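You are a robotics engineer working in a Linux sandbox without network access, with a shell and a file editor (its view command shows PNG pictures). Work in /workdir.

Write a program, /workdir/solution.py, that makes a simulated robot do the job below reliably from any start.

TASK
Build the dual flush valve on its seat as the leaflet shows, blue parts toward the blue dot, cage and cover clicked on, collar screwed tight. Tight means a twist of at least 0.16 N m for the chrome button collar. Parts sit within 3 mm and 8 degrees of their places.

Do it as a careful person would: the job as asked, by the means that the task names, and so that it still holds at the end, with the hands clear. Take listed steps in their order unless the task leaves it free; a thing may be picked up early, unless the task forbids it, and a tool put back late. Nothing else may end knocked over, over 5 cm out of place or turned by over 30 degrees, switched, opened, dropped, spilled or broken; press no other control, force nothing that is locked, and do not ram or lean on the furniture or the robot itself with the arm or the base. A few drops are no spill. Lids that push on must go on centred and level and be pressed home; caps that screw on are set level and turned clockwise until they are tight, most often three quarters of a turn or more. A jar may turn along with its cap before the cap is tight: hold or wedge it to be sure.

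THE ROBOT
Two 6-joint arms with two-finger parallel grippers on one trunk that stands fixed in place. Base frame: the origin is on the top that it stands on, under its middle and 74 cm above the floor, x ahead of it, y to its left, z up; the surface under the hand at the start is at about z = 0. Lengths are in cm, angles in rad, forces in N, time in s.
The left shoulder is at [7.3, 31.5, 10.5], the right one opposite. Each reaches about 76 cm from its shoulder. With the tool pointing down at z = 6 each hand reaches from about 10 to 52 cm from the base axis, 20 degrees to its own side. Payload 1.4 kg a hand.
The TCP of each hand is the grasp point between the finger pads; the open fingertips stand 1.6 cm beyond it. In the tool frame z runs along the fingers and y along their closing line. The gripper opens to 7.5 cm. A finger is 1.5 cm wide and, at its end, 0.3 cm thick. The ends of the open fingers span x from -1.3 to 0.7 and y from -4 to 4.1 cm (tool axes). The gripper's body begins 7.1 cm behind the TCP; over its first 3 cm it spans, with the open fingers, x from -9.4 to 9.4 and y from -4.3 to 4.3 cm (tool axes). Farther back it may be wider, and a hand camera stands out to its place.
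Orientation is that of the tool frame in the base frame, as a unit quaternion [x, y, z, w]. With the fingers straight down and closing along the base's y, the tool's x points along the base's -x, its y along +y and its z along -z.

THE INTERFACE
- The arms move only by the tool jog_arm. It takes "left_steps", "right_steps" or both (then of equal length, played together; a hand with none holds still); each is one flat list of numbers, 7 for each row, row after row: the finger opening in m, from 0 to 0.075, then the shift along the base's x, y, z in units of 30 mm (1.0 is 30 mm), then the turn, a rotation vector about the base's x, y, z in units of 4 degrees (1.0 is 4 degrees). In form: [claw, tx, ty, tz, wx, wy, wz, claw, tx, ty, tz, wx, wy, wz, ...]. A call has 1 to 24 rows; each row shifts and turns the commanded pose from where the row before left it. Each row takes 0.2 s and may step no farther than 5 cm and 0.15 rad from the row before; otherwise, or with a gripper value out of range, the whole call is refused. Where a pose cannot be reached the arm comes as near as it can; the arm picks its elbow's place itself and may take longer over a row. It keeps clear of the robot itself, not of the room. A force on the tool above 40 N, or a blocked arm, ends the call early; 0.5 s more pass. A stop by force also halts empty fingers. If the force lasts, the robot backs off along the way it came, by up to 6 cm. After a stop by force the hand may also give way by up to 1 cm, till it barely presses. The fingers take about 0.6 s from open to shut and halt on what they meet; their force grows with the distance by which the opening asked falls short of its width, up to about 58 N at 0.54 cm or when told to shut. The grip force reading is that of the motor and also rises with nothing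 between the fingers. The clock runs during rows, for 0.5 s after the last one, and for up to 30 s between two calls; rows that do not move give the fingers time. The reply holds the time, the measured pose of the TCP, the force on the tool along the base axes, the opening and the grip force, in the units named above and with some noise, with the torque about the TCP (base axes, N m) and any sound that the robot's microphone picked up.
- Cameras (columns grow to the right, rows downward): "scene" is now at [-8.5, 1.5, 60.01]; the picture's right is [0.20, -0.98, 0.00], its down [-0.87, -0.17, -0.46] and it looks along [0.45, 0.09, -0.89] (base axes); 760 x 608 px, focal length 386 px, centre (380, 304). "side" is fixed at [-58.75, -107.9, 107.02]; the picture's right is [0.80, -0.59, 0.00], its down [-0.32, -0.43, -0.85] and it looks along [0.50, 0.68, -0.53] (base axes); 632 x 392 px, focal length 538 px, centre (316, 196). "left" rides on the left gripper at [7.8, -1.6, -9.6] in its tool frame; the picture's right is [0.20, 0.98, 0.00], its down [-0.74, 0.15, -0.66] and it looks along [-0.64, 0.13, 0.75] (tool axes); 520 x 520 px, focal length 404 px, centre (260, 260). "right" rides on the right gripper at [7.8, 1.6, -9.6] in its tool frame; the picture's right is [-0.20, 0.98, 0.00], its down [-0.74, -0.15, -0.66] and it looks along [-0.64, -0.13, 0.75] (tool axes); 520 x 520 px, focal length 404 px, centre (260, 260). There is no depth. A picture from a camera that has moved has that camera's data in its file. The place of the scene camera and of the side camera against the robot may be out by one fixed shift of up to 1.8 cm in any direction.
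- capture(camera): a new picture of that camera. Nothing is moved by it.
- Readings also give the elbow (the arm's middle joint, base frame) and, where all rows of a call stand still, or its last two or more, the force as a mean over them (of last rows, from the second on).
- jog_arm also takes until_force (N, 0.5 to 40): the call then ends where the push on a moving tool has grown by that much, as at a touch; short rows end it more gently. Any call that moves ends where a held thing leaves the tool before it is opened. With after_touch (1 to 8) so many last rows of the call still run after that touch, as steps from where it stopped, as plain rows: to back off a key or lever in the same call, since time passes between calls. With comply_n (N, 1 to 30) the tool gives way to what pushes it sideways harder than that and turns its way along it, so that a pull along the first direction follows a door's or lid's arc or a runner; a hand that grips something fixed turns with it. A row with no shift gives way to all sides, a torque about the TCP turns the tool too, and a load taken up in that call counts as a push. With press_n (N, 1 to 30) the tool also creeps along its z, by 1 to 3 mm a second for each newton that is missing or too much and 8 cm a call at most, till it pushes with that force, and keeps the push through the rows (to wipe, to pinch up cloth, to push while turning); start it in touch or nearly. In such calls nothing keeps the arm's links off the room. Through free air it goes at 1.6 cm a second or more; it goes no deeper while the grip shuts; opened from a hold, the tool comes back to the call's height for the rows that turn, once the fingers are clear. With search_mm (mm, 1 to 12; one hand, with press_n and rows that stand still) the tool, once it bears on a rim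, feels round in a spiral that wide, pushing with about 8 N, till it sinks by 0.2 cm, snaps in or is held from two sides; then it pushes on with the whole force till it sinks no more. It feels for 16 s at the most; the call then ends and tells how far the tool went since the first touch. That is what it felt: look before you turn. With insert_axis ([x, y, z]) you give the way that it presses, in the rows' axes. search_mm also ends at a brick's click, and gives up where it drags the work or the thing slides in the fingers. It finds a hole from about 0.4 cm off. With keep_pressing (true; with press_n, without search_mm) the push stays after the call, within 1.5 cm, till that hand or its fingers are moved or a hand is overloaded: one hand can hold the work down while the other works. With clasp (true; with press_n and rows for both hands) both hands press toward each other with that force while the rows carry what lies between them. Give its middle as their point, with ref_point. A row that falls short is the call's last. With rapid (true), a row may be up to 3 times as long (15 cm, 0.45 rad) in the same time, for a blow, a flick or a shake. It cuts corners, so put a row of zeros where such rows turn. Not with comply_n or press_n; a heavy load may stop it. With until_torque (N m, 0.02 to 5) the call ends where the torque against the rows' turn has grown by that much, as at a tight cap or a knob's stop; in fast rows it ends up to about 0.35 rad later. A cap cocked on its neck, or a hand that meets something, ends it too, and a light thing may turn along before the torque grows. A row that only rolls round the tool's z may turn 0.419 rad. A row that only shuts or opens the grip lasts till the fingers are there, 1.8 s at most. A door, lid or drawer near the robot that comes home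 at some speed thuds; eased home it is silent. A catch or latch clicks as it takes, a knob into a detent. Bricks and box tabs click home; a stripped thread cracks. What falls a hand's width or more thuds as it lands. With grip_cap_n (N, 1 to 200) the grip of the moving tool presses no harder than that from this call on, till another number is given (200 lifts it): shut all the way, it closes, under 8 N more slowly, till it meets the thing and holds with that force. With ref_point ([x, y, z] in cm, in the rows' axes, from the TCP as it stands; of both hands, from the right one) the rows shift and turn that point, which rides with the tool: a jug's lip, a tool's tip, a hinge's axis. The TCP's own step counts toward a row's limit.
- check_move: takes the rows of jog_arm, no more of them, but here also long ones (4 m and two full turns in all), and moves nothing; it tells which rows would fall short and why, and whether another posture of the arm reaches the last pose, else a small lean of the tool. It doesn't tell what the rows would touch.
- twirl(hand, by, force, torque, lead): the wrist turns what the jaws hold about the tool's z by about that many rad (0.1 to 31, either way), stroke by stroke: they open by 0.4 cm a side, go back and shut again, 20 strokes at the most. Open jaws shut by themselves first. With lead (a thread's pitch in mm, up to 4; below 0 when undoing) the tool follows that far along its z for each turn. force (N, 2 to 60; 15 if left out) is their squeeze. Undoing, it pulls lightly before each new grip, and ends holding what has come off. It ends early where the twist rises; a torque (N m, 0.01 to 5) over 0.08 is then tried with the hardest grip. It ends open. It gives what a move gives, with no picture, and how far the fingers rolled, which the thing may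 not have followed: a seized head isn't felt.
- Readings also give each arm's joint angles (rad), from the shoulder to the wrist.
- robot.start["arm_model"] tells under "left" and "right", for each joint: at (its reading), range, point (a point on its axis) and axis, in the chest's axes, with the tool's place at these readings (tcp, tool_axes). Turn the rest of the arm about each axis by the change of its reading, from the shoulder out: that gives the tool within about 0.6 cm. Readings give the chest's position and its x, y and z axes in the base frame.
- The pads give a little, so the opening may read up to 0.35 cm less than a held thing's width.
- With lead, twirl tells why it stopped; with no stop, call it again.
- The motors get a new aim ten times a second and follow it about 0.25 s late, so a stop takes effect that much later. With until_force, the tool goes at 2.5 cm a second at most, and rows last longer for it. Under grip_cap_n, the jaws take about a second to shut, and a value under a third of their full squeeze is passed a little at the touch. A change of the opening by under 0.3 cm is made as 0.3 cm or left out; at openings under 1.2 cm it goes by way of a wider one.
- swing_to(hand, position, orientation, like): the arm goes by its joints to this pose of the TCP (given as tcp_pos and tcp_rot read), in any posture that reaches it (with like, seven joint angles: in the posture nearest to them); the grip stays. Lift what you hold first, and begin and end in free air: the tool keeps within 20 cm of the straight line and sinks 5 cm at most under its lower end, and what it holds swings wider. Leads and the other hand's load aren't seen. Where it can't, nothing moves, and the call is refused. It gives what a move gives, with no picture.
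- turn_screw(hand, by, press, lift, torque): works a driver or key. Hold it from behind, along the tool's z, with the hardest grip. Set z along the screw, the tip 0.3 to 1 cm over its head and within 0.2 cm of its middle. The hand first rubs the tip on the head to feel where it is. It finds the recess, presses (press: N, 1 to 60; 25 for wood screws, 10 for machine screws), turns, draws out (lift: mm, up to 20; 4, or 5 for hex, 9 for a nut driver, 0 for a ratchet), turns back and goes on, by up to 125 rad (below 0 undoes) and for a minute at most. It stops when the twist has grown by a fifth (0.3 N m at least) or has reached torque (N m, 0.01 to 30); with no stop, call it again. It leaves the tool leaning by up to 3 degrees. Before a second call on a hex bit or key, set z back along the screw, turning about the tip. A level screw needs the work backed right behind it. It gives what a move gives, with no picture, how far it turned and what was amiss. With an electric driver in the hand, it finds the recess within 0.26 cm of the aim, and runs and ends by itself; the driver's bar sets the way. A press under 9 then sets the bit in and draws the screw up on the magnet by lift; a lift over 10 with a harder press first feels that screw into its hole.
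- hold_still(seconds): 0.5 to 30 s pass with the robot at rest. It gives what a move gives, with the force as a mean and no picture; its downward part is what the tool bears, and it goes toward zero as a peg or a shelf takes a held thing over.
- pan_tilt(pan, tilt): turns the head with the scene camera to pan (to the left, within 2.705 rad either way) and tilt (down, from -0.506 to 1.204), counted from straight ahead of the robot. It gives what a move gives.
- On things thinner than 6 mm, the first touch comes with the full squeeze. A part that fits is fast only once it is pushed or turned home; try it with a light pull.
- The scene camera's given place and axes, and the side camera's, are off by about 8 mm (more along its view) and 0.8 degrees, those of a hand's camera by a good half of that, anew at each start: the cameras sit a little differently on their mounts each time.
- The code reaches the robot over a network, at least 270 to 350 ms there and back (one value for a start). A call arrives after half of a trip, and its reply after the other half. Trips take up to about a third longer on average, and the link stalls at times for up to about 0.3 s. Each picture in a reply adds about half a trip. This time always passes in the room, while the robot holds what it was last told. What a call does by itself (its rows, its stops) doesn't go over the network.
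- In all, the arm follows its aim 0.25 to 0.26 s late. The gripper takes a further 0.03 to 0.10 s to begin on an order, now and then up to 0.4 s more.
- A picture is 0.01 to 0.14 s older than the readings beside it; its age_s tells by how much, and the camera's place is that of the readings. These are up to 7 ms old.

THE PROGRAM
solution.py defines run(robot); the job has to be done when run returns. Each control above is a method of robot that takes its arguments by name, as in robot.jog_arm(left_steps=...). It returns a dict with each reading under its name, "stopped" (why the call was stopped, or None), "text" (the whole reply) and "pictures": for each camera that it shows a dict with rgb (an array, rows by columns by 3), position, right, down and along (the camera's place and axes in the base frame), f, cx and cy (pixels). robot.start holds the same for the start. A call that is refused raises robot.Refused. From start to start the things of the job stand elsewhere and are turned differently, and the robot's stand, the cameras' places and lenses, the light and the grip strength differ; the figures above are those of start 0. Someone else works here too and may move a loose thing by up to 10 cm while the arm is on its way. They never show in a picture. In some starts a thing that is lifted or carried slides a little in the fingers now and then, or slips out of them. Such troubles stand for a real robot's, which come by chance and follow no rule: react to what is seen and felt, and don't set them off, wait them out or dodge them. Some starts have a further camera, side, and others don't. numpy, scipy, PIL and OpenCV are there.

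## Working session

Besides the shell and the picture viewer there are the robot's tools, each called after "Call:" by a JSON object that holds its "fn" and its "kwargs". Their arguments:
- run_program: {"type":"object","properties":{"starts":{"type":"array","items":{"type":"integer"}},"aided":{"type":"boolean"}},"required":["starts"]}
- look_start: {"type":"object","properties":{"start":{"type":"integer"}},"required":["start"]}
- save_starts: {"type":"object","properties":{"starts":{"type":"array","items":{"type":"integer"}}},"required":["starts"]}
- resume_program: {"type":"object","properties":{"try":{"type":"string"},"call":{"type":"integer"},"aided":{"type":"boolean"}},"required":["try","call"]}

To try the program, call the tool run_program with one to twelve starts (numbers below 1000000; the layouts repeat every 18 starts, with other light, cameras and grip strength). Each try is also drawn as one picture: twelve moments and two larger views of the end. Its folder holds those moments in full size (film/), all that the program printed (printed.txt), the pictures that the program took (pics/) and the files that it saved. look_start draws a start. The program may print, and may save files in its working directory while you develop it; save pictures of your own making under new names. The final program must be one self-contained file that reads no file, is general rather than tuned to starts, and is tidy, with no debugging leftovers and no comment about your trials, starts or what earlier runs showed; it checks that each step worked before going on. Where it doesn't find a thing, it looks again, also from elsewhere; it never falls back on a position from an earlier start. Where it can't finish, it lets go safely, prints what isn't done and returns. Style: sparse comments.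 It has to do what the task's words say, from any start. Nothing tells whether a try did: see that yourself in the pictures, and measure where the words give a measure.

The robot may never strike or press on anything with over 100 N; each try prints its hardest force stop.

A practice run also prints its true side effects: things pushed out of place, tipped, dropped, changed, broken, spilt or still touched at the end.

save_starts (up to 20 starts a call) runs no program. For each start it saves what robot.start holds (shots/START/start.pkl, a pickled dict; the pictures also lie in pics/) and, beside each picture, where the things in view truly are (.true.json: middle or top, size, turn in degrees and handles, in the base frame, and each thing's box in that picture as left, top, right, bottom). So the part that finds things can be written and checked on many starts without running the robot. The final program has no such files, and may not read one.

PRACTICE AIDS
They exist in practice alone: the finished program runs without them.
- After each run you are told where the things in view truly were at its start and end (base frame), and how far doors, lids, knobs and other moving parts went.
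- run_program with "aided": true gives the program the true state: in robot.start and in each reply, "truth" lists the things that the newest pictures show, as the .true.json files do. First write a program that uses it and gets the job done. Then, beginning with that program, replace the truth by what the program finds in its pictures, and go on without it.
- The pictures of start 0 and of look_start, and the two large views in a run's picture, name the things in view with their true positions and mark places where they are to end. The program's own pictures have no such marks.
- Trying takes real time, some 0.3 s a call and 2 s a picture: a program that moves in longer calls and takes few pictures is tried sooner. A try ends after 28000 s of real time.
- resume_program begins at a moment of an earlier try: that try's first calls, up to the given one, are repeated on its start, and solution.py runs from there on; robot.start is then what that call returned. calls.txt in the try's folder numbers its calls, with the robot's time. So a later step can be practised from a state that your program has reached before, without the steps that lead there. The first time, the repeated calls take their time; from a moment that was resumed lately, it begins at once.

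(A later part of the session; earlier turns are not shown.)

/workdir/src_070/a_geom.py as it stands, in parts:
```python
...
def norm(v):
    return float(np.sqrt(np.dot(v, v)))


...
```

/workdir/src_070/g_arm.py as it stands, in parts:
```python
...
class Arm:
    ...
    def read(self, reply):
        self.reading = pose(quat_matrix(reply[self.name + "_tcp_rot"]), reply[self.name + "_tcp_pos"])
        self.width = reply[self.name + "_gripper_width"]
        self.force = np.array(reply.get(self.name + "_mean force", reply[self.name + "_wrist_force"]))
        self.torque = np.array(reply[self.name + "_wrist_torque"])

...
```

Call:
{"fn": "run_program", "kwargs": {"starts": [129,133,134,135,136,137,138,139,140,141,142,143]}}

```text
start 129: the program ran to its end; ended at 1295 s after 516 calls; force stops 0; side effects: none; picture: runs/070_start129/film.png
truly, at the start (base frame, cm): red valve washer middle [13.4, 19.7, 0.5], turned -130.0 degrees; grey lift tube middle [25.7, 31.4, 3.9], turned 112.0 degrees; blue float middle [20.4, 1.0, 2.1], turned -127.0 degrees; green float middle [47.5, -8.8, 1.3], turned -42.0 degrees; blue push rod middle [27.3, -29.6, 2.5], turned -90.0 degrees; blue dotted button middle [24.8, 9.3, 1.1], turned 151.0 degrees; green push rod middle [27.3, -33.8, 2.5], turned -90.0 degrees; green dotted button middle [20.8, -15.8, 1.1], turned -101.0 degrees; valve cage middle [42.5, -26.6, 3.1], turned -13.0 degrees; grey valve cover middle [41.0, 22.2, 1.2], turned -38.0 degrees; chrome button collar middle [50.4, -42.7, 1.7], turned -139.0 degrees; valve leaflet middle [63.0, -6.9, 13.3], turned -90.0 degrees
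truly, at the end (base frame, cm): red valve washer middle [33.3, -8.2, 2.9], turned -174.0 degrees; grey lift tube middle [33.3, -8.2, 6.7], turned 37.0 degrees; blue float middle [33.4, -3.2, 7.5], turned -113.0 degrees; green float middle [33.3, -13.2, 6.7], turned 11.0 degrees; blue dotted button middle [33.3, -7.1, 15.8], turned 90.0 degrees; green dotted button middle [33.3, -9.2, 15.8], turned -90.0 degrees; valve cage middle [33.3, -8.2, 7.6], turned -90.0 degrees; grey valve cover middle [33.3, -8.2, 12.4], turned -90.0 degrees; chrome button collar middle [33.3, -8.2, 13.8], turned -79.0 degrees
The valve is built.

start 133: the program ran to its end; ended at 1387 s after 515 calls; force stops 0; side effects: none; picture: runs/070_start133/film.png
truly, at the start (base frame, cm): red valve washer middle [24.5, 34.1, 0.5], turned 163.0 degrees; grey lift tube middle [34.7, -13.6, 3.9], turned 76.0 degrees; blue float middle [25.7, 25.2, 2.1], turned -71.0 degrees; green float middle [26.3, 15.7, 1.3], turned 54.0 degrees; blue dotted button middle [14.6, 5.7, 1.1], turned -5.0 degrees; green dotted button middle [17.0, -15.7, 1.1], turned 88.0 degrees; valve cage middle [14.9, -5.0, 3.1], turned -78.0 degrees; grey valve cover middle [47.1, 30.4, 1.2], turned 129.0 degrees; chrome button collar middle [48.5, -31.5, 1.7], turned -122.0 degrees; valve leaflet middle [59.7, -0.4, 13.3], turned -95.0 degrees
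truly, at the end (base frame, cm): red valve washer middle [33.3, 1.8, 2.9], turned 106.0 degrees; grey lift tube middle [33.3, 1.8, 6.7], turned 91.0 degrees; blue float middle [33.3, 6.8, 7.5], turned -143.0 degrees; green float middle [33.3, -3.2, 6.7], turned 11.0 degrees; blue dotted button middle [33.2, 2.7, 15.8], turned 89.0 degrees; green dotted button middle [33.3, 0.7, 15.8], turned -91.0 degrees; valve cage middle [33.3, 1.8, 7.6], turned -90.0 degrees; grey valve cover middle [33.3, 1.8, 12.4], turned 90.0 degrees; chrome button collar middle [33.3, 1.8, 13.8], turned -91.0 degrees
The valve is built.

start 134: the program ran to its end; ended at 1496 s after 596 calls; force stops 0; side effects: none; picture: runs/070_start134/film.png
truly, at the start (base frame, cm): red valve washer middle [20.6, 13.1, 0.5], turned -35.0 degrees; grey lift tube middle [39.8, 38.2, 3.9], turned -156.0 degrees; blue float middle [13.0, 49.7, 2.1], turned 101.0 degrees; green float middle [22.6, 3.4, 1.3], turned -87.0 degrees; blue push rod middle [27.3, -9.6, 2.5], turned -90.0 degrees; blue dotted button middle [37.8, 46.9, 1.1], turned -41.0 degrees; green push rod middle [27.3, -13.8, 2.5], turned -90.0 degrees; green dotted button middle [52.3, -16.3, 1.1], turned 88.0 degrees; valve cage middle [34.3, -10.7, 3.1], turned -104.0 degrees; grey valve cover middle [21.1, 32.2, 1.2], turned 14.0 degrees; chrome button collar middle [36.8, -25.2, 1.7], turned 139.0 degrees; valve leaflet middle [54.7, 10.2, 13.3], turned -85.0 degrees
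truly, at the end (base frame, cm): red valve washer middle [33.2, 11.8, 2.9], turned -23.0 degrees; grey lift tube middle [33.2, 11.8, 6.7], turned 163.0 degrees; blue float middle [33.3, 16.9, 7.5], turned -52.0 degrees; green float middle [33.3, 6.7, 6.7], turned -100.0 degrees; blue push rod middle [33.3, 12.8, 14.0], turned -60.0 degrees; blue dotted button middle [33.3, 12.8, 15.8], turned 89.0 degrees; green push rod middle [33.3, 10.8, 14.0], turned -46.0 degrees; green dotted button middle [33.2, 10.8, 15.8], turned -91.0 degrees; valve cage middle [33.3, 11.8, 7.6], turned -90.0 degrees; grey valve cover middle [33.3, 11.8, 12.4], turned -90.0 degrees; chrome button collar middle [33.3, 11.8, 13.8], turned 170.0 degrees
Trying again: the left arm stopped short (the cage slipped out)
The valve is built.

start 135: the program ran to its end; ended at 1485 s after 564 calls; force stops 0; side effects: none; picture: runs/070_start135/film.png
truly, at the start (base frame, cm): red valve washer middle [16.5, 1.4, 0.5], turned -171.0 degrees; grey lift tube middle [21.6, 9.3, 3.9], turned -5.0 degrees; blue float middle [11.0, 17.1, 2.1], turned -142.0 degrees; green float middle [20.2, -37.9, 1.3], turned -73.0 degrees; blue dotted button middle [41.7, 15.5, 1.1], turned 85.0 degrees; green dotted button middle [48.5, -17.0, 1.1], turned 171.0 degrees; valve cage middle [43.3, -31.4, 3.1], turned 3.0 degrees; grey valve cover middle [43.7, 22.0, 1.2], turned 175.0 degrees; chrome button collar middle [16.3, -13.2, 1.7], turned 44.0 degrees; valve leaflet middle [63.2, -5.0, 13.3], turned -86.0 degrees
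truly, at the end (base frame, cm): red valve washer middle [33.3, -8.2, 2.9], turned 160.0 degrees; grey lift tube middle [33.3, -8.1, 6.7], turned -47.0 degrees; blue float middle [33.3, -3.2, 7.5], turned -180.0 degrees; green float middle [33.3, -13.1, 6.7], turned 80.0 degrees; blue dotted button middle [33.3, -7.2, 15.8], turned 91.0 degrees; green dotted button middle [33.3, -9.2, 15.8], turned -89.0 degrees; valve cage middle [33.3, -8.2, 7.6], turned -90.0 degrees; grey valve cover middle [33.3, -8.2, 12.4], turned 90.0 degrees; chrome button collar middle [33.3, -8.2, 13.8], turned -16.0 degrees
The valve is built.

start 136: the program ran to its end; ended at 1339 s after 512 calls; force stops 0; side effects: none; picture: runs/070_start136/film.png
truly, at the start (base frame, cm): red valve washer middle [25.2, 13.3, 0.5], turned 123.0 degrees; grey lift tube middle [14.2, 15.2, 3.9], turned 76.0 degrees; blue float middle [21.3, 23.2, 2.1], turned -125.0 degrees; green float middle [30.2, -32.0, 1.3], turned -85.0 degrees; blue push rod middle [27.3, -19.6, 2.5], turned -90.0 degrees; blue dotted button middle [43.8, 16.3, 1.1], turned -6.0 degrees; green push rod middle [27.3, -23.8, 2.5], turned -90.0 degrees; green dotted button middle [38.1, -20.4, 1.1], turned -8.0 degrees; valve cage middle [13.7, -4.0, 3.1], turned -136.0 degrees; grey valve cover middle [38.7, 35.2, 1.2], turned 153.0 degrees; chrome button collar middle [30.0, -12.3, 1.7], turned -173.0 degrees; valve leaflet middle [59.1, -5.3, 13.3], turned -93.0 degrees
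truly, at the end (base frame, cm): red valve washer middle [33.3, 1.8, 2.9], turned 121.0 degrees; grey lift tube middle [33.3, 1.7, 6.7], turned 68.0 degrees; blue float middle [33.3, 6.8, 7.5], turned 157.0 degrees; green float middle [33.3, -3.2, 6.7], turned 11.0 degrees; blue push rod middle [33.3, 2.8, 14.0], turned -77.0 degrees; blue dotted button middle [33.3, 2.9, 15.8], turned 93.0 degrees; green push rod middle [33.3, 0.8, 14.0], turned -76.0 degrees; green dotted button middle [33.3, 0.8, 15.8], turned -88.0 degrees; valve cage middle [33.3, 1.8, 7.6], turned -90.0 degrees; grey valve cover middle [33.3, 1.8, 12.4], turned 90.0 degrees; chrome button collar middle [33.3, 1.8, 13.8], turned -172.0 degrees
The valve is built.

start 137: the program ran to its end; ended at 1458 s after 547 calls; force stops 0; side effects: none; picture: runs/070_start137/film.png
truly, at the start (base frame, cm): red valve washer middle [17.1, -21.6, 0.5], turned 47.0 degrees; grey lift tube middle [39.5, -2.9, 3.9], turned -136.0 degrees; blue float middle [41.7, 5.8, 2.1], turned 84.0 degrees; green float middle [36.7, -61.5, 1.3], turned -98.0 degrees; blue push rod middle [27.3, -49.6, 2.5], turned -90.0 degrees; blue dotted button middle [22.8, -11.5, 1.1], turned 138.0 degrees; green push rod middle [27.3, -53.8, 2.5], turned -90.0 degrees; green dotted button middle [43.0, -55.6, 1.1], turned 78.0 degrees; valve cage middle [13.0, -47.5, 3.1], turned -44.0 degrees; grey valve cover middle [12.5, -3.4, 1.2], turned 61.0 degrees; chrome button collar middle [37.1, -42.0, 1.7], turned -17.0 degrees
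truly, at the end (base frame, cm): red valve washer middle [33.3, -28.2, 2.9], turned 38.0 degrees; grey lift tube middle [33.3, -28.2, 6.7], turned -167.0 degrees; blue float middle [33.3, -23.1, 7.5], turned 114.0 degrees; green float middle [33.3, -33.2, 6.7], turned -127.0 degrees; blue dotted button middle [33.3, -27.1, 15.8], turned 90.0 degrees; green dotted button middle [33.3, -29.2, 15.8], turned -91.0 degrees; valve cage middle [33.3, -28.2, 7.6], turned -90.0 degrees; grey valve cover middle [33.3, -28.2, 12.4], turned -90.0 degrees; chrome button collar middle [33.3, -28.2, 13.8], turned -1.0 degrees
The valve is built.

start 138: the program ran to its end; ended at 1369 s after 545 calls; force stops 0; side effects: none; picture: runs/070_start138/film.png
truly, at the start (base frame, cm): red valve washer middle [43.3, 23.5, 0.5], turned 72.0 degrees; grey lift tube middle [32.9, 22.4, 3.9], turned 112.0 degrees; blue float middle [45.5, 9.0, 2.1], turned -3.0 degrees; green float middle [27.7, -7.8, 1.3], turned 147.0 degrees; blue push rod middle [27.3, -19.6, 2.5], turned -90.0 degrees; blue dotted button middle [19.3, 5.0, 1.1], turned 83.0 degrees; green push rod middle [27.3, -23.8, 2.5], turned -90.0 degrees; green dotted button middle [15.9, -15.1, 1.1], turned -106.0 degrees; valve cage middle [39.8, -19.8, 3.1], turned 142.0 degrees; grey valve cover middle [38.9, 34.7, 1.2], turned 127.0 degrees; chrome button collar middle [20.0, -3.6, 1.7], turned 56.0 degrees; valve leaflet middle [62.5, 7.1, 13.3], turned -96.0 degrees
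truly, at the end (base frame, cm): red valve washer middle [33.3, 1.8, 2.9], turned 30.0 degrees; grey lift tube middle [33.2, 1.8, 6.7], turned 82.0 degrees; blue float middle [33.3, 6.8, 7.5], turned -46.0 degrees; green float middle [33.3, -3.2, 6.7], turned 163.0 degrees; blue dotted button middle [33.3, 2.8, 15.8], turned 89.0 degrees; green dotted button middle [33.3, 0.8, 15.8], turned -91.0 degrees; valve cage middle [33.3, 1.8, 7.6], turned -90.0 degrees; grey valve cover middle [33.3, 1.8, 12.4], turned 90.0 degrees; chrome button collar middle [33.3, 1.8, 13.8], turned 63.0 degrees
The valve is built.

start 139: the program ran to its end; ended at 1429 s after 544 calls; force stops 0; side effects: none; picture: runs/070_start139/film.png
truly, at the start (base frame, cm): red valve washer middle [22.0, 2.4, 0.5], turned 131.0 degrees; grey lift tube middle [20.3, 10.1, 3.9], turned 5.0 degrees; blue float middle [47.7, 33.9, 2.1], turned 142.0 degrees; green float middle [45.9, -21.3, 1.3], turned 31.0 degrees; blue dotted button middle [41.8, 19.7, 1.1], turned 168.0 degrees; green dotted button middle [57.5, -20.6, 1.1], turned 61.0 degrees; valve cage middle [13.9, -16.6, 3.1], turned 24.0 degrees; grey valve cover middle [30.0, 26.5, 1.2], turned 42.0 degrees; chrome button collar middle [35.5, -30.7, 1.7], turned 11.0 degrees; valve leaflet middle [58.8, 6.3, 13.3], turned -85.0 degrees
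truly, at the end (base frame, cm): red valve washer middle [33.3, 1.8, 2.9], turned 138.0 degrees; grey lift tube middle [33.3, 1.7, 6.7], turned 10.0 degrees; blue float middle [33.3, 6.9, 7.5], turned 54.0 degrees; green float middle [33.3, -3.2, 6.7], turned 114.0 degrees; blue dotted button middle [33.3, 2.9, 15.8], turned 90.0 degrees; green dotted button middle [33.3, 0.8, 15.8], turned -90.0 degrees; valve cage middle [33.3, 1.8, 7.6], turned -90.0 degrees; grey valve cover middle [33.3, 1.8, 12.4], turned 90.0 degrees; chrome button collar middle [33.3, 1.8, 13.8], turned 55.0 degrees
The valve is built.

start 140: the program ran to its end; ended at 1370 s after 513 calls; force stops 0; side effects: none; picture: runs/070_start140/film.png
truly, at the start (base frame, cm): red valve washer middle [33.4, -2.6, 0.5], turned 0.0 degrees; grey lift tube middle [41.4, 39.6, 3.9], turned -12.0 degrees; blue float middle [19.1, 17.8, 2.1], turned 89.0 degrees; green float middle [45.1, -18.9, 1.3], turned 133.0 degrees; blue push rod middle [27.3, -9.6, 2.5], turned -90.0 degrees; blue dotted button middle [23.0, 7.8, 1.1], turned -130.0 degrees; green push rod middle [27.3, -13.8, 2.5], turned -90.0 degrees; green dotted button middle [15.5, -2.7, 1.1], turned -163.0 degrees; valve cage middle [16.2, -15.3, 3.1], turned 174.0 degrees; grey valve cover middle [26.2, 32.5, 1.2], turned 91.0 degrees; chrome button collar middle [38.0, -10.6, 1.7], turned -32.0 degrees; valve leaflet middle [63.0, 14.6, 13.3], turned -102.0 degrees
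truly, at the end (base frame, cm): red valve washer middle [33.3, 11.8, 2.9], turned 23.0 degrees; grey lift tube middle [33.3, 11.7, 6.7], turned -52.0 degrees; blue float middle [33.3, 16.8, 7.5], turned 34.0 degrees; green float middle [33.3, 6.8, 6.7], turned -156.0 degrees; blue push rod middle [33.3, 12.8, 14.0], turned -60.0 degrees; blue dotted button middle [33.2, 12.8, 15.8], turned 89.0 degrees; green push rod middle [33.3, 10.8, 14.0], turned -45.0 degrees; green dotted button middle [33.3, 10.7, 15.8], turned -91.0 degrees; valve cage middle [33.3, 11.8, 7.6], turned -90.0 degrees; grey valve cover middle [33.3, 11.8, 12.4], turned 90.0 degrees; chrome button collar middle [33.3, 11.8, 13.8], turned -19.0 degrees
The valve is built.

start 141: the program ran to its end; ended at 1382 s after 538 calls; force stops 0; side effects: none; picture: runs/070_start141/film.png
truly, at the start (base frame, cm): red valve washer middle [39.9, 6.7, 0.5], turned 164.0 degrees; grey lift tube middle [16.4, 18.3, 3.9], turned -126.0 degrees; blue float middle [21.6, 34.6, 2.1], turned -135.0 degrees; green float middle [37.2, 20.2, 1.3], turned -174.0 degrees; blue dotted button middle [41.4, 41.8, 1.1], turned 62.0 degrees; green dotted button middle [9.7, -2.8, 1.1], turned 20.0 degrees; valve cage middle [50.8, -18.8, 3.1], turned -57.0 degrees; grey valve cover middle [25.1, 45.9, 1.2], turned 90.0 degrees; chrome button collar middle [35.6, -26.2, 1.7], turned 145.0 degrees; valve leaflet middle [57.0, 15.6, 13.3], turned -89.0 degrees
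truly, at the end (base frame, cm): red valve washer middle [28.3, 6.8, 2.9], turned 161.0 degrees; grey lift tube middle [28.3, 6.8, 6.7], turned -157.0 degrees; blue float middle [28.3, 11.7, 7.5], turned 75.0 degrees; green float middle [28.3, 1.7, 6.7], turned 128.0 degrees; blue dotted button middle [28.4, 7.8, 15.8], turned 88.0 degrees; green dotted button middle [28.2, 5.8, 15.8], turned -92.0 degrees; valve cage middle [28.3, 6.8, 7.6], turned -90.0 degrees; grey valve cover middle [28.3, 6.8, 12.4], turned 90.0 degrees; chrome button collar middle [28.3, 6.8, 13.8], turned -166.0 degrees
The valve is built.

start 142: the program ran to its end; ended at 1352 s after 512 calls; force stops 0; side effects: none; picture: runs/070_start142/film.png
truly, at the start (base frame, cm): red valve washer middle [11.3, 16.6, 0.5], turned 20.0 degrees; grey lift tube middle [45.0, -5.1, 3.9], turned -177.0 degrees; blue float middle [25.8, 4.6, 2.1], turned -96.0 degrees; green float middle [32.9, -39.5, 1.3], turned -27.0 degrees; blue push rod middle [27.3, -29.6, 2.5], turned -90.0 degrees; blue dotted button middle [21.2, 11.6, 1.1], turned -25.0 degrees; green push rod middle [27.3, -33.8, 2.5], turned -90.0 degrees; green dotted button middle [53.6, -42.8, 1.1], turned 81.0 degrees; valve cage middle [16.2, -14.3, 3.1], turned 44.0 degrees; grey valve cover middle [35.0, 18.6, 1.2], turned 86.0 degrees; chrome button collar middle [51.7, -33.1, 1.7], turned 169.0 degrees; valve leaflet middle [63.9, -4.3, 13.3], turned -96.0 degrees
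truly, at the end (base frame, cm): red valve washer middle [33.2, -8.2, 2.9], turned -9.0 degrees; grey lift tube middle [33.3, -8.2, 6.7], turned -159.0 degrees; blue float middle [33.3, -3.1, 7.5], turned -82.0 degrees; green float middle [33.4, -13.2, 6.7], turned 91.0 degrees; blue dotted button middle [33.3, -7.2, 15.8], turned 90.0 degrees; green dotted button middle [33.3, -9.2, 15.8], turned -90.0 degrees; valve cage middle [33.3, -8.2, 7.6], turned -90.0 degrees; grey valve cover middle [33.3, -8.2, 12.4], turned 90.0 degrees; chrome button collar middle [33.3, -8.2, 13.8], turned -143.0 degrees
The valve is built.

start 143: the program ran to its end; ended at 1389 s after 519 calls; force stops 0; side effects: none; picture: runs/070_start143/film.png
truly, at the start (base frame, cm): red valve washer middle [15.7, 25.0, 0.5], turned 163.0 degrees; grey lift tube middle [26.2, 36.4, 3.9], turned -103.0 degrees; blue float middle [24.6, 8.0, 2.1], turned -61.0 degrees; green float middle [19.1, -5.6, 1.3], turned -131.0 degrees; blue push rod middle [27.3, 0.4, 2.5], turned -90.0 degrees; blue dotted button middle [7.8, 51.4, 1.1], turned -10.0 degrees; green push rod middle [27.3, -3.8, 2.5], turned -90.0 degrees; green dotted button middle [15.6, 9.4, 1.1], turned -166.0 degrees; valve cage middle [45.4, -9.4, 3.1], turned 175.0 degrees; grey valve cover middle [40.8, 46.8, 1.2], turned -167.0 degrees; chrome button collar middle [45.4, 28.1, 1.7], turned 75.0 degrees; valve leaflet middle [62.9, 29.3, 13.3], turned -82.0 degrees
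truly, at the end (base frame, cm): red valve washer middle [33.3, 21.8, 2.9], turned 135.0 degrees; grey lift tube middle [33.3, 21.8, 6.7], turned -134.0 degrees; blue float middle [33.4, 26.8, 7.5], turned 42.0 degrees; green float middle [33.3, 16.8, 6.7], turned -133.0 degrees; blue dotted button middle [33.3, 22.8, 15.8], turned 85.0 degrees; green push rod middle [33.2, 20.8, 14.0], turned -11.0 degrees; green dotted button middle [33.2, 20.7, 15.8], turned -97.0 degrees; valve cage middle [33.3, 21.8, 7.6], turned -90.0 degrees; grey valve cover middle [33.3, 21.8, 12.4], turned 90.0 degrees; chrome button collar middle [33.3, 21.8, 13.8], turned 89.0 degrees
The valve is built.
```

```bash
cd /workdir; cat dev/t58.py; dev/lg.sh 070_start143 440 170 | grep -v "settle" | tail -45; grep -n "def off_home" -B2 -A32 src/c_parts.py
```

```text
import glob,re,sys,pickle,numpy as np
rows=[]
for f in sorted(sum((glob.glob(f'/workdir/runs/{p}*/log.txt') for p in sys.argv[1:]),[])):
    L=open(f).read().split('\n'); res={}
    for l in L:
        m=re.match(r"\[(\d+)\]\s+result (\w+) button \[(.*)mm (.*)deg\]",l)
        if m: res[m[2]]=(int(m[1]),np.array(m[3].split(),float),np.array(m[4].split(),float))
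    if len(res)==2:
        rows.append((max(np.linalg.norm(r[2]) for r in res.values()),f.split('/')[3],res))
for w,n,res in sorted(rows,key=lambda r:-r[0])[:int(__import__('os').environ.get('N',14))]:
    print('%.1f'%w,n,*[f"{k}@{v[0]} {v[1]} {v[2]}" for k,v in res.items()])
print(len(rows),np.percentile([r[0] for r in rows],[10,50,75,90,100]).round(1))
[442]   reach {'crept': ([ 0., -0., -0.])} [-0.2 -1.1 -0.4mm -0.2 0.2 -0.1deg] F [ 0.1 -0.4  0.7] w 4.22
[443]   gripped {}  F [ 0.26 -0.41  0.94] w 1.92
[450] held blue button own 0.67/72 0.67/43 base 0.72/166 0.58/62 grip [0.2 -0.1 -0.3mm 0.1 -0.0 0.1deg] local [-0.7 -0.3 0.7mm -0.3 -0.1 0.3deg]
[450]   hover blue button [1.5 -1.2 22.8mm 0.3 -0.7 -1.3deg]
[453] held blue button own 0.67/81 0.76/42 base 0.75/193 0.56/63 grip [0.1 -0.0 -0.1mm -0.0 -0.0 -0.0deg] local [0.0 -0.8 1.1mm -0.1 -0.2 -0.0deg]
[453]   hover blue button [-0.1 0.1 -0.3mm 0.0 0.1 0.4deg]
[454]   sink {'rows': 8, 'gone': 1.95} [0.8 -0.7 -19.5mm -0.1 -0.7 -0.0deg] F [ 2.46 -0.72  2.86] w 1.89
[455]   sink {'rows': 2, 'gone': 1.95} [0.8 -0.7 -19.5mm -0.1 -0.7 -0.0deg] F [1.74 0.04 4.94] w 1.89
[455]   sunk {'height': -0.09, 'release': 0.0, 'askew': 0.0}  F [1.74 0.04 4.94] w 1.89
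[460] placed blue button own 0.71/59 0.76/54 base 0.76/180 0.58/63
[460]   result blue button [-0.2 -0.9 -0.0mm 3.0 -0.8 0.3deg]
[460] ===== green button 1185s
[460] plan green button left cost 0.6+3.1 tilt 20 tcp z 3.22 at [17.97  9.26  0.  ]  []
[464] inspect green button score 0.70 edges 0.86 89 moved [-2.2 0.9 1.3mm -0.3 -0.0 -0.3deg] z 0.14
[467]   reach {'crept': ([-0.,  0.,  0.])} [-0.1 0.6 -0.3mm -0.0 -0.0 0.0deg] F [0.1 0.6 1.6] w 4.31
[468]   gripped {}  F [ 0.35 -0.26  0.65] w 1.92
[474] held green button own 0.61/53 0.72/35 base 0.75/156 0.57/53 grip [0.3 -0.1 -0.2mm 0.2 0.4 -0.4deg] local [-0.1 0.2 0.5mm -0.1 -0.2 0.2deg]
[474]   hover green button [1.8 8.5 12.6mm -1.3 -0.0 1.8deg]
[477] held green button own 0.66/60 0.66/31 base 0.76/170 0.58/53 grip [0.2 0.0 0.0mm 0.0 0.8 -0.1deg] local [-0.4 -0.8 1.0mm -0.1 -0.3 -0.0deg]
[477]   hover green button [0.3 0.8 -0.2mm -0.1 -0.6 0.1deg]
[479] held green button own 0.68/60 0.68/30 base 0.77/170 0.57/53 grip [0.0 -0.0 -0.2mm 0.0 -0.3 0.2deg] local [-0.3 -0.8 1.1mm -0.2 -0.3 -0.0deg]
[479]   hover green button [-0.2 -8.1 13.3mm 0.1 -1.1 0.1deg]
[485] held green button own 0.68/62 0.64/26 base 0.77/170 0.56/53 grip [0.1 0.0 -0.0mm -0.1 0.3 -0.4deg] local [0.1 0.6 0.6mm -0.2 -0.1 0.2deg]
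[485]   hover green button [-0.4 -1.3 -0.3mm 0.2 1.1 1.1deg]
[490] held green button own 0.69/63 0.64/32 base 0.77/168 0.56/53 grip [0.1 -0.0 -0.1mm -0.0 0.2 -0.0deg] local [0.2 0.2 0.7mm -0.1 -0.1 0.2deg]
[490]   hover green button [0.4 0.8 0.2mm -0.1 -0.5 -0.8deg]
[493] held green button own 0.68/60 0.61/28 base 0.77/170 0.56/53 grip [0.1 0.0 -0.1mm -0.2 0.0 -0.2deg] local [0.3 0.3 0.6mm -0.2 -0.1 0.2deg]
[493]   hover green button [-0.1 -0.4 0.4mm 0.2 -0.2 0.8deg]
[494]   sink {'rows': 4, 'gone': 0.71} [0.6 -0.4 -7.1mm -0.5 -0.8 -0.1deg] F [ 1.73 -1.34  3.19] w 1.92
[495]   sink {'rows': 2, 'gone': 0.79} [0.6 -2.0 -7.9mm -1.1 -1.5 -0.3deg] F [ 0.9  -1.21  5.23] w 1.92
[497] held green button own 0.64/67 0.48/34 base 0.77/160 0.56/53 grip [-0.1 0.0 -0.1mm -0.0 -0.4 0.6deg] local [0.4 0.0 0.7mm -0.0 0.0 0.2deg]
[497]   sunk {'height': 0.85, 'release': 0.9, 'askew': 0.32}  F [ 0.9  -1.21  5.23] w 1.92
[498]   eased {} [0.1 1.2 1.1mm -0.4 -0.4 -0.0deg] F [-2.4 -0.3 -2.2] w 1.92
[503] placed green button own 0.68/53 0.68/27 base 0.81/158 0.57/53
[503]   result green button [-1.9 0.3 -0.1mm -3.5 -4.0 -7.9deg]
[508]   sink {'rows': 9, 'gone': 0.61} [3.1 -1.9 -6.1mm -0.6 -2.1 -0.0deg] F [ 2.68 -0.52  4.4 ] w 0.0
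[508]   tapped {} [2.7 -1.4 1.4mm -0.5 -2.0 -0.3deg] F [ 2.68 -0.52  4.4 ] w 0.0
[514] placed green button own 0.68/53 0.61/26 base 0.79/160 0.57/53
[514]   result green button [0.0 -0.5 -0.1mm -2.8 0.2 -5.9deg]
[516] placed blue button own 0.70/55 0.78/33 base 0.79/160 0.58/53
[516]   result blue button [-0.2 -0.7 0.2mm 0.4 0.3 -5.5deg]
[519] end 1300s
194-        return self.over_home(T) and -0.3 < T[2, 3] - self.home()[2, 3] < self.entry - GUIDED
195-
196:    def off_home(self):
197-        """How far it is from its place, where 1 is as far as will do."""
198-        slack = 1.05 if self.beside() else 2 if self.twin else 1
199-        middle = shift(*self.shape.middle)
200-        off = gap(self.spun_like(self.home(), self.T) @ middle, self.T @ middle)
201-        note("result", part=self, off=off)
202-        return max(norm(off[:2]) / (0.28 * slack), abs(off[2]) / 0.22, norm(off[3:]) / (7 * DEG * slack))
203-
204-    def accept(self):
205-        """Counts it as fitted."""
206-        self.T, self.doubt, self.fitted = self.home() if self.twin else self.spun_like(self.T, self.home()), 0.0, True
207-
208-    def misses_by(self, T, goal):
209-        """About how far sideways the part's rim at T is from where it is at goal, after sinking."""
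210-        d = gap(T, goal)
211-        return norm(np.r_[d[:2], 2.5 * d[3:5], 0.7 * self.shape.radius * d[5] * (self.turns > 0)])
212-
213-
214-def valve_parts(seat):
215-    """The parts in the leaflet's order; the seat's x axis points to the blue dot."""
216-    side, over = [rx(PI / 2)], [rx(PI)]
217-    colours = (("blue", BLUE, 0), ("green", GREEN, PI))
218-    washer = Part("washer", ring(RED, 1.1, 2.4, 1.0, 0.1, 0.1).done(), RED, 0, [], seat, shift(z=2.4),
219-                  entry=0.55, across=4.8, holds=[0.85], squeeze=8)
220-    tube = Part("lift tube", tube_shape(), GREY, 0, [rx(98.5 * DEG)], washer, shift(z=0.3),
221-                entry=0.7, across=2.18, holds=[6.6, 4.0], squeeze=20, rims=[(2.18, 2.6)])
222-    cage = Part("cage", cage_shape(), WHITE, 1, [rx(-95 * DEG), rx(95 * DEG)], seat, shift(z=2.4),
223-                entry=0.55, across=5.6, holds=[7.8, 6.8, 5.4, 4.5], squeeze=45, clear=8.1, push=38)
224-    floats = [Part(f"{name} float", ring(colour, 0.34, r, h, 0.2, 0.15).done(0.25), colour, 0, side, cage,
225-                   shift(x, 0, 2.96), entry=7.44, across=2 * r, holds=[h - 0.9, h / 2], squeeze=15)
226-              for name, colour, r, h, x in (("blue", BLUE, 1.8, 4.2, 5), ("green", GREEN, 1.5, 2.6, -5))]
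227-    cover = Part("cover", cover_shape(), GREY, 2, over + [rx(107 * DEG)], cage, shift(z=8.8),
228-                 entry=1.6, across=4.8, holds=[1.7], squeeze=45, push=38, rims=[(5.6, 0.4)])
```

```bash
cd /workdir; N=16 python3 dev/t58.py 052 053 054 060 067 068 069 070; sed -n 125,196p src/c_parts.py; sed -n 228,245p src/c_parts.py; sed -n 1,140p src/j_plan.py
```

```text
7.8 054_start94 blue@627 [ 0.4 -0.3  0.5] [-0.9  1.  -7.7] green@625 [-0.4  0.6 -0.2] [-5.4 -2.4 -1.6]
7.5 052_start69 blue@527 [ 0.5 -1.2  1. ] [2.7 3.1 4.5] green@514 [ 1.8 -0.1  0.2] [-2.8  5.1  4.7]
7.3 054_start86 blue@546 [ 0.1 -0.8  0.3] [ 1.8 -0.7 -7. ] green@544 [-0.1 -0.8  0.3] [-1.   1.9 -6.8]
7.2 069_start131 blue@552 [-0.1  0.1  0.7] [7.2 0.1 0.2] green@550 [-0.2  0.2  0.4] [-0.1  0.1  1.1]
7.1 060_start5082 blue@548 [-0.2 -0.2  0.2] [ 1.5  0.4 -4.3] green@546 [-1.9 -0.3 -0. ] [-2.  -2.7 -6.2]
6.9 067_start98 blue@620 [-0.4 -1.   0.3] [ 4.2 -0.9 -5.4] green@618 [-0.3 -0.4  0.1] [-1.4 -1.2 -0.7]
6.8 052_start73 blue@550 [ 0.  -2.3  0.5] [ 5.   0.5 -4.6] green@548 [-0.5 -1.7  0.1] [ 0.5 -0.4  0.5]
6.8 052_start68 blue@504 [0.3 0.2 0.1] [ 1.2 -0.4 -6.2] green@502 [-0.8  0.7  0. ] [-4.8 -3.9 -2.8]
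6.8 054_start87 blue@541 [-0.7 -1.3  0.5] [ 1.  -6.7 -0.4] green@539 [-0.3 -0.2 -0. ] [-0.2  0.2 -1.3]
6.7 053_start76 blue@524 [ 0.4 -1.1  0.6] [ 1.4  2.2 -6.2] green@522 [ 0.5 -0.2  0. ] [-2.8 -0.2 -3.4]
6.7 053_start80 blue@648 [-0.4 -0.5  0.5] [ 0.5  0.2 -5. ] green@646 [-1.9 -0.1  0.4] [-4.2 -3.4 -4. ]
6.6 070_start141 blue@534 [ 1.4 -1.5  0.7] [ 3.1  5.8 -0.1] green@532 [-0.7 -0.9 -0. ] [-0.9 -1.3 -1.8]
6.5 070_start143 blue@516 [-0.2 -0.7  0.2] [ 0.4  0.3 -5.5] green@514 [ 0.  -0.5 -0.1] [-2.8  0.2 -5.9]
6.5 069_start122 blue@526 [-0.3 -2.1  0. ] [ 5.7 -1.4 -2.8] green@524 [ 0.  -1.4  0. ] [ 1.7 -1.2  0.3]
6.4 067_start102 blue@551 [ 1.2  1.3 -0.2] [ 1.   0.5 -1.8] green@549 [ 2.4  1.7 -0.5] [-4.4  0.5  4.6]
6.2 068_start112 blue@539 [-0.8 -1.5  0.4] [ 3.2 -0.2 -5.3] green@537 [ 0.1 -0.6 -0.1] [-1.3  0.9 -0.5]
89 [2.4 4.1 5.5 6.7 7.8]
            T = T @ self.flip
        M = T[:3, :3].T @ like[:3, :3]
        angle = np.arctan2(M[1, 0] - M[0, 1], M[0, 0] + M[1, 1])
        return T @ pose(rz(angle - (wrap(angle, 2 * PI / self.turns) if self.turns else 0)))

    def at_rest(self, T):
        """The pose in which it comes to rest if it is let go at T."""
        poses = T @ self.alike()
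        _, i, k = min((norm(P[2, :3] - R[2, :3]), i, k) for i, P in enumerate(poses) for k, R in enumerate(self.rests))
        M = poses[i, :3, :3] @ self.rests[k][:3, :3].T
        yaw = np.arctan2(M[1, 0] - M[0, 1], M[0, 0] + M[1, 1])
        return pose(rz(yaw), move(T, self.shape.middle) * [1, 1, 0]) @ self.rests[k]


class Part(Thing):
    """A part of the valve.

    It belongs at goal in the frame of base. It is clear of the valve from clear above there, and its close fit begins
    at entry. The jaws take it where it is this far across (None: all of it), at one of the heights holds and with the
    force squeeze; rims are more widths and heights to take it by when it has fallen. It has clicked on by the time that
    it is pressed with push.
    """

    def __init__(self, name, shape, colour, turns, lies, base, goal, entry, across, holds, squeeze,
                 clear=0.0, push=0.0, rims=()):
        super().__init__(name, shape, colour, turns, lies)
        self.base, self.goal, self.entry, self.clear, self.push = base, goal, entry, max(entry, clear), push
        self.across, self.holds, self.squeeze, self.rims = across, holds, squeeze, list(rims)
        self.fitted, self.searches, self.failed, self.last_seen = False, 0, [], None
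        self.firm = bool(push) or name == "collar"

    def widths(self, G):
        """How wide the part is between the jaws, for tool poses G in its frame."""
        if self.across:
            return np.full(G.shape[:-2], self.across)
        return np.ptp(G[..., :3, 1] @ self.shape.points.T, axis=-1).round(1)

    def pinch(self, heading):
        """The middle of where level jaws that close across heading meet the part, and how staggered they meet it."""
        if self.across:
            return 0.0, 0.0, 0.0
        points = self.shape.points[self.shape.points[:, 2] >= 0] @ rz(heading)
        low, high = (points[s * points[:, 1] > (s * points[:, 1]).max() - 0.02].mean(0) for s in (-1, 1))
        return *(rz(heading) @ (low + high) / 2)[:2], abs(high[0] - low[0])

    def lose(self, near, fell=False):
        """Forgets where the part is; after a fall it may lie any way up."""
        self.T, self.last_seen, self.fitted = None, near, False
        if fell:
            self.odds, self.not_at = [1.0] * len(self.rests), []

    def miss(self):
        """Notes that the part is not to be had where it was thought to be."""
        self.not_at.append(self.middle())
        self.lose(self.middle())

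    def beside(self):
        """Whether it has to go in beside its twin."""
        return bool(self.twin and self.twin.fitted)

    def home(self):
        return self.base.T @ self.goal

    def over_home(self, T):
        """Whether at T it is on its way into its place."""
        return norm(move(inv(self.home()), T[:3, 3])[:2]) < 2

    def guided(self, T):
        """Whether at T it is so far into its fit that it had better be let go than drawn out."""
        return self.over_home(T) and -0.3 < T[2, 3] - self.home()[2, 3] < self.entry - GUIDED

    def off_home(self):
                 entry=1.6, across=4.8, holds=[1.7], squeeze=45, push=38, rims=[(5.6, 0.4)])
    rods = [Part(f"{name} push rod", rod_shape(colour), colour, 0, side, cover, pose(rz(yaw)) @ shift(1, 0, 0.87),
                 entry=1.55, across=0.58, holds=[3.5, 1.9], squeeze=15) for name, colour, yaw in colours]
    collar = Part("collar", collar_shape(), CHROME, 0, side + over, cover, shift(z=0.9),
                  entry=1.4, across=5.6, holds=[2.4], squeeze=25, clear=3.8, rims=[(5.7, 0.75)])
    buttons = [Part(f"{name} button", button_shape(colour), WHITE, 1, over + [ry(PI / 2), ry(-PI / 2)], cover,
                    pose(rz(yaw), (0, 0, 3.47)), entry=1.2, across=None, holds=[1.9], squeeze=20, clear=2.2,
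                    rims=[(None, 0.5)]) for name, colour, yaw in colours]
    cage.odds = [0.95, 1.0, 0.9]
    buttons[0].twin, buttons[1].twin = buttons[::-1]
    for part in (washer, *floats, *rods):
        part.flip = pose(rx(PI), 2 * part.shape.middle)
    return [washer, tube, cage, *floats, cover, *rods, collar, *buttons]
# ---------------------------------------------------------------- planning grasps

LOOK, HOVER, REGRASP, PITCH = 6.0, 0.7, 4.0, 0.2
Step = namedtuple("Step", "arm T G span opening then goal")
HEIGHTS = np.array([0, 0.15, 0.3, 0.45, 0.6, 0.75, 0.9, 1.3, 1.8, 2.5, 3.5, 5, 7])


def opening_for(width):
    return np.minimum(width + 2.2, 7.3)


def hand_balls(side, opening):
    return np.vstack([finger_balls(opening), palm_balls(side, opening)])


def side_grasps(part, tilts, holds, depths):
    """Tool poses in the part's frame whose jaws close across its axis, and what speaks against each."""
    headings = [h for h in np.arange(24 if part.turns else 1) * 15 * DEG if part.pinch(h)[2] < 1.1]
    heading, tilt, hold, depth = combinations(headings, tilts * DEG, holds, depths)
    x, y, stagger = np.array([part.pinch(h) for h in headings])[np.searchsorted(headings, heading)].T
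    tips = shift(-0.05 - 0.3 * np.sin(2 * tilt) * (depth < 0.5), 0, depth - 1.72)
    G = tool_pose(np.c_[x, y, hold], heading, tilt) @ tips
    cost = 0.4 * (depth < 0.5) + 2 * (depth < 0.3) + 0.25 * np.array([holds.index(h) for h in hold]) + 3 * stagger
    return G, cost + 1.5 * (part.across is None) * (np.abs(np.cos(heading)) > 0.7)


def reachable(part, G, widths):
    """Which of the tool poses G the open fingers get to without meeting the part."""
    ok = np.zeros(len(G), bool)
    for width in np.unique(widths):
        k = np.flatnonzero(widths == width)
        for opening, back in ((width + 0.7, 0), (opening_for(width), 1), (opening_for(width), 2.5)):
            balls = carry_balls(G[k] @ shift(z=-back), hand_balls(1, opening))
            room = part.shape.distance(balls[..., :3].reshape(-1, 3)).reshape(balls.shape[:-1]) - balls[..., 3]
            k = k[room.min(1) > 0.05]
        ok[k] = True
    return ok


@lru_cache(maxsize=None)
def grasps(part):
    """Tool poses in the part's frame, what speaks against each, and in which of its rests each can be taken."""
    G, cost = side_grasps(part, np.r_[-175:-30:10, -30:40:5, 45:185:10], part.holds, (0.4, 1.0))
    widths = part.widths(G)
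    usable, ok = np.zeros((len(part.rests), len(G)), bool), reachable(part, G, widths)
    for width in np.unique(widths[ok]):
        k = np.flatnonzero(ok & (widths == width))
        hand = np.vstack([finger_balls(width + 0.7), palm_balls(1, width), palm_balls(-1, width)])
        for i, rest in enumerate(part.rests):
            for spin in part.alike()[::6] if part.turns == 0 else [np.eye(4)]:
                T = rest @ spin @ G[k]
                balls = carry_balls(T, hand)
                above_table = (balls[..., 2] - balls[..., 3]).min(1) > 0.1
                usable[i, k] |= (np.abs(T[:, 2, 1]) < 0.05) & (T[:, 2, 2] < -0.45) & above_table
    k = usable.any(0)
    return G[k], cost[k], usable[:, k]


@lru_cache(maxsize=None)
def spare_grasps(part):
    """Tool poses in the part's frame from all sides and from end to end, what speaks against each, and the widths."""
    depths, length, found = np.array([0.13, 0.4, 1.0]), np.ptp(part.shape.points[:, 2]), []
    for across, hold in [(part.across, hold) for hold in part.holds] + part.rims:
        G, cost = side_grasps(part, np.arange(-180, 180, 10), [hold], depths)
        found.append((G, cost, np.full(len(G), across) if across else part.widths(G)))
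    if length < 5:
        heading, roll, depth = combinations(np.arange(24 if part.turns else 1) * 15 * DEG, (1, -1), depths)
        G = pose(rz(heading) @ rx(roll * PI / 2), part.shape.middle) @ shift(-0.05, 0, depth - 1.72)
        found.append((G, 1 + 2 * (depth < 0.3), np.full(len(G), length.round(1))))
    G, cost, widths = (np.concatenate(a) for a in zip(*found))
    k = reachable(part, G, widths)
    return G[k], cost[k], widths[k]


def strain(q):
    """What speaks against working at joint angles q; infinite where a joint is too near its end."""
    m = margin(q)
    cost = 4 * np.maximum(0.3 - m, 0) + 0.5 * (q[..., 4] - PI / 2) ** 2 + 0.05 * q[..., 5] ** 2
    return np.where(m > 0.11, cost, np.inf)


class Planner(Lookout):
    """Chooses the hand and the grasp for a part, and where to set it down in between if no single grasp will do."""

    def rooms(self, arm, part, q, openings):
        """The room around the arm, but for the part, at joint angles q (m x n x 6) with jaws this wide open (n)."""
        room = np.zeros(q.shape[:2])
        for opening in np.unique(openings):
            room[:, openings == opening] = [self.room(arm, step[openings == opening], opening, [part]) for step in q]
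        return room

    def table_costs(self, arm, part, poses, G, exact, openings=None):
        """For each pose of the part (n) and grasp (m), the cost of taking it or setting it down, and the best spin."""
        spins, aslant = part.alike(), 0.45 if exact and (part.across or poses[0, 2, 3] > 5) else 0.12
        if exact:
            poses = shift(z=np.maximum(0.02 - move(poses, part.shape.points)[..., 2].min(1), 0)) @ poses
        T = poses[:, None, None] @ spins[None, :, None] @ G
        cost = np.full(T.shape[:3], np.inf)
        k = np.nonzero((np.abs(T[..., 2, 1]) < (aslant if openings is None else 0.55)) & (T[..., 2, 2] < -0.43))
        T = T[k]
        q = inverse(arm.side, np.array([T, T @ shift(z=-LOOK), shift(z=3) @ T, T @ shift(z=-2.5)][:4 if exact else 2]))
        c = strain(q).max(0) + (np.arccos(-T[:, 2, 2].clip(-1, 1)) / 0.8) ** 2 + 5 * np.abs(T[:, 2, 1])
        c += 0.06 * np.maximum(np.linalg.norm(T[:, :2, 3] - (6, -30 * arm.side), axis=1) - 45, 0)
        ok = np.flatnonzero(c < np.inf)
        if exact and len(ok):
            openings = opening_for(part.widths(G)) if openings is None else openings
            room = self.rooms(arm, part, q[:, ok], openings[k[2][ok]]).min(0)
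            c[ok] += np.where(room > 0.08, 2 * np.maximum(0.6 - room, 0), np.inf)
        cost[k] = c
        return cost.min(1), spins[cost.argmin(1)]

    def release_costs(self, arm, part, T, least):
        """For tool poses T at the part's home (n), what speaks against letting go at each of HEIGHTS (m x n)."""
        heights = HEIGHTS[HEIGHTS < part.clear]
        q, widths = inverse(arm.side, shift(z=heights)[:, None] @ T), part.widths(inv(part.home()) @ T)
        room = self.rooms(arm, part, q, widths + 0.7)
        if part.beside():
            room = np.minimum(room, self.rooms(arm, part, q, widths)) + 0.1
        room = np.minimum.accumulate(room[::-1])[::-1]
        allowed = (room > least) & (heights <= (0 if part.firm else part.entry - 0.25))[:, None]
        return np.where(allowed, 2 * np.maximum(0.4 - room, 0) + 4 * heights[:, None] / (part.entry + 0.5), np.inf)

    def release_height(self, arm, home):
        """How high above home the held part must be let go for the fingers to keep clear of the valve."""
        for least in (0.1, 0.0, -0.15):
            costs = self.release_costs(arm, arm.held, (home @ inv(arm.grip))[None], least)[:, 0]
            if costs.min() < np.inf:
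                return HEIGHTS[costs.argmin()]
        raise Trouble(f"the {arm.held.name} sits badly in the fingers")

    def goal_costs(self, arm, part, G, push):
        """For each grasp, the cost of fitting the part, and its best spin."""
        spins = part.spins
        T = (part.home() @ spins[:, None] @ G).reshape(-1, 4, 4)
        q = inverse(arm.side, shift(z=np.linspace(0, max(part.clear + HOVER, 3), 4))[:, None] @ T)
        lean = np.arccos(-T[:, 2, 2].clip(-1, 1))
        cost = strain(q).max(0) + ((lean - 0.15) / 0.42) ** 2 + 3 * np.maximum(T[:, 2, 0], 0)
        cost += 3 * (lean > 0.68)
        cost[(lean > 0.95) | ~may_press(arm.side, q[0], push)] = np.inf
        ok = np.flatnonzero(cost < np.inf)
```

```bash
cd /workdir; cat > dev/t81.py <<'E'
import glob,re,numpy as np
for f in sorted(sum((glob.glob(f'/workdir/runs/{p}*/log.txt') for p in '050 052 053 054 060 067 068 069 070'.split()),[])):
    L=open(f).read().split('\n'); last=None; tapped=False
    for l in L:
        m=re.match(r"\[(\d+)\]\s+result (\w+) button \[(.*)mm (.*)deg\]",l)
        if 'tapped' in l and last: tapped=True
        if 'TROUBLE' in l: last=None; tapped=False
        if m:
            cur=(m[2],np.array(m[3].split(),float),np.array(m[4].split(),float))
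            if tapped and last[0]==cur[0]: print(f.split('/')[3],m[1],cur[0],last[1],last[2],'%.1f'%np.linalg.norm(last[2]),'->',cur[1],cur[2],'%.1f'%np.linalg.norm(cur[2]))
            last=cur; tapped=False
E
python3 dev/t81.py; sed -n 68,80p src/c_parts.py; grep -n "def cover_shape" -A14 src/c_parts.py; sed -n '/^def run/,$p' dev/debug.py | head -70
```

```text
050_start51 524 blue [-8.6  0.   6.5] [2.2 0.3 1.3] 2.6 -> [-8.3  0.   5.6] [2.7 0.1 1.6] 3.1
050_start51 535 blue [-8.3  0.   5.6] [2.7 0.1 1.6] 3.1 -> [-8.5  0.   5.9] [2.1 0.8 1.4] 2.6
050_start52 542 green [4.6 2.5 3.9] [-12.6 -22.3   4. ] 25.9 -> [4.5 2.5 3.7] [-12.1 -22.2   4. ] 25.6
050_start52 553 green [4.5 2.5 3.7] [-12.1 -22.2   4. ] 25.6 -> [4.5 2.5 3.7] [-12.4 -22.3   4.3] 25.9
052_start69 527 blue [-2.2  0.2  0.8] [ 2.1 -2.5  8.3] 8.9 -> [ 0.5 -1.2  1. ] [2.7 3.1 4.5] 6.1
053_start77 580 blue [-2.4  1.5  0.7] [ 2.5 -3.   7.7] 8.6 -> [0.1 0.7 0.8] [3.4 1.1 2.5] 4.4
054_start86 544 green [-2.1  0.   0.4] [-2.9 -4.7 -7.3] 9.2 -> [-0.1 -0.8  0.3] [-1.   1.9 -6.8] 7.1
054_start94 625 green [-2.8  1.4  6.7] [-19.5 -23.6  -3.4] 30.8 -> [-0.4  0.6 -0.2] [-5.4 -2.4 -1.6] 6.1
070_start143 514 green [-1.9  0.3 -0.1] [-3.5 -4.  -7.9] 9.5 -> [ 0.  -0.5 -0.1] [-2.8  0.2 -5.9] 6.5
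    return s.done(0.25)


def collar_shape():
    return Shape().turned(CHROME, [(2.5, 0), (2.85, 0), (2.85, 1.5), (2.8, 1.5), (2.8, 3.25), (2.65, 3.4), (2.25, 3.4),
                                   (2.13, 3.28), (2.13, 1.4), (2.5, 1.4), (2.5, 0)]).done()


def rod_shape(colour):
    return Shape().turned(colour, [(0, 0), (0.22, 0), (0.29, 0.08), (0.29, 3.72), (0.22, 3.8), (0, 3.8)]).done(0.2)


def button_shape(colour):
61:def cover_shape():
62-    s = Shape().turned(GREY, [(0, 0), (2.8, 0), (2.8, 0.8), (2.7, 0.9), (2.4, 0.9), (2.4, 2.15), (2.25, 2.3),
63-                              (2.08, 2.3), (2.08, 0.8), (0, 0.8)])
64-    for a in (-1, 1):
65-        s.turned(GREY, [(0.64, 0.8), (0.64, 2.4), (0.45, 2.4), (0.33, 2.28), (0.33, 0.8)], (a, 0))
66-        s.box(GREY, 2.6 * a, 4.55 * a, -0.6, 0.6, 0.002, 0.818)
67-        s.turned(GREY, [(0.32, 0), (0.8, 0), (0.8, 0.82), (0.32, 0.82), (0.32, 0)], (5 * a, 0))
68-    return s.done(0.25)
69-
70-
71-def collar_shape():
72-    return Shape().turned(CHROME, [(2.5, 0), (2.85, 0), (2.85, 1.5), (2.8, 1.5), (2.8, 3.25), (2.65, 3.4), (2.25, 3.4),
73-                                   (2.13, 3.28), (2.13, 1.4), (2.5, 1.4), (2.5, 0)]).done()
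74-
75-
def run(robot):
    try:
        real_run(Spy(robot))
    except SystemExit:
        checkpoint()
    except Exception:
        say("\n".join(l for l in traceback.format_exc().splitlines() if not l.strip().startswith(("~", "^")))[-900:])
        print(traceback.format_exc().splitlines()[-1])
    finally:
        say("end", f"{time.time() - DEV['t0']:.0f}s")
        pickle.dump(DEV.get("states", {}), open("states.pkl", "wb"))
        pickle.dump(DEV.get("jogs", []), open("jogs.pkl", "wb"))
        pickle.dump(DEV.get("looks", {}), open("looks.pkl", "wb"))
```

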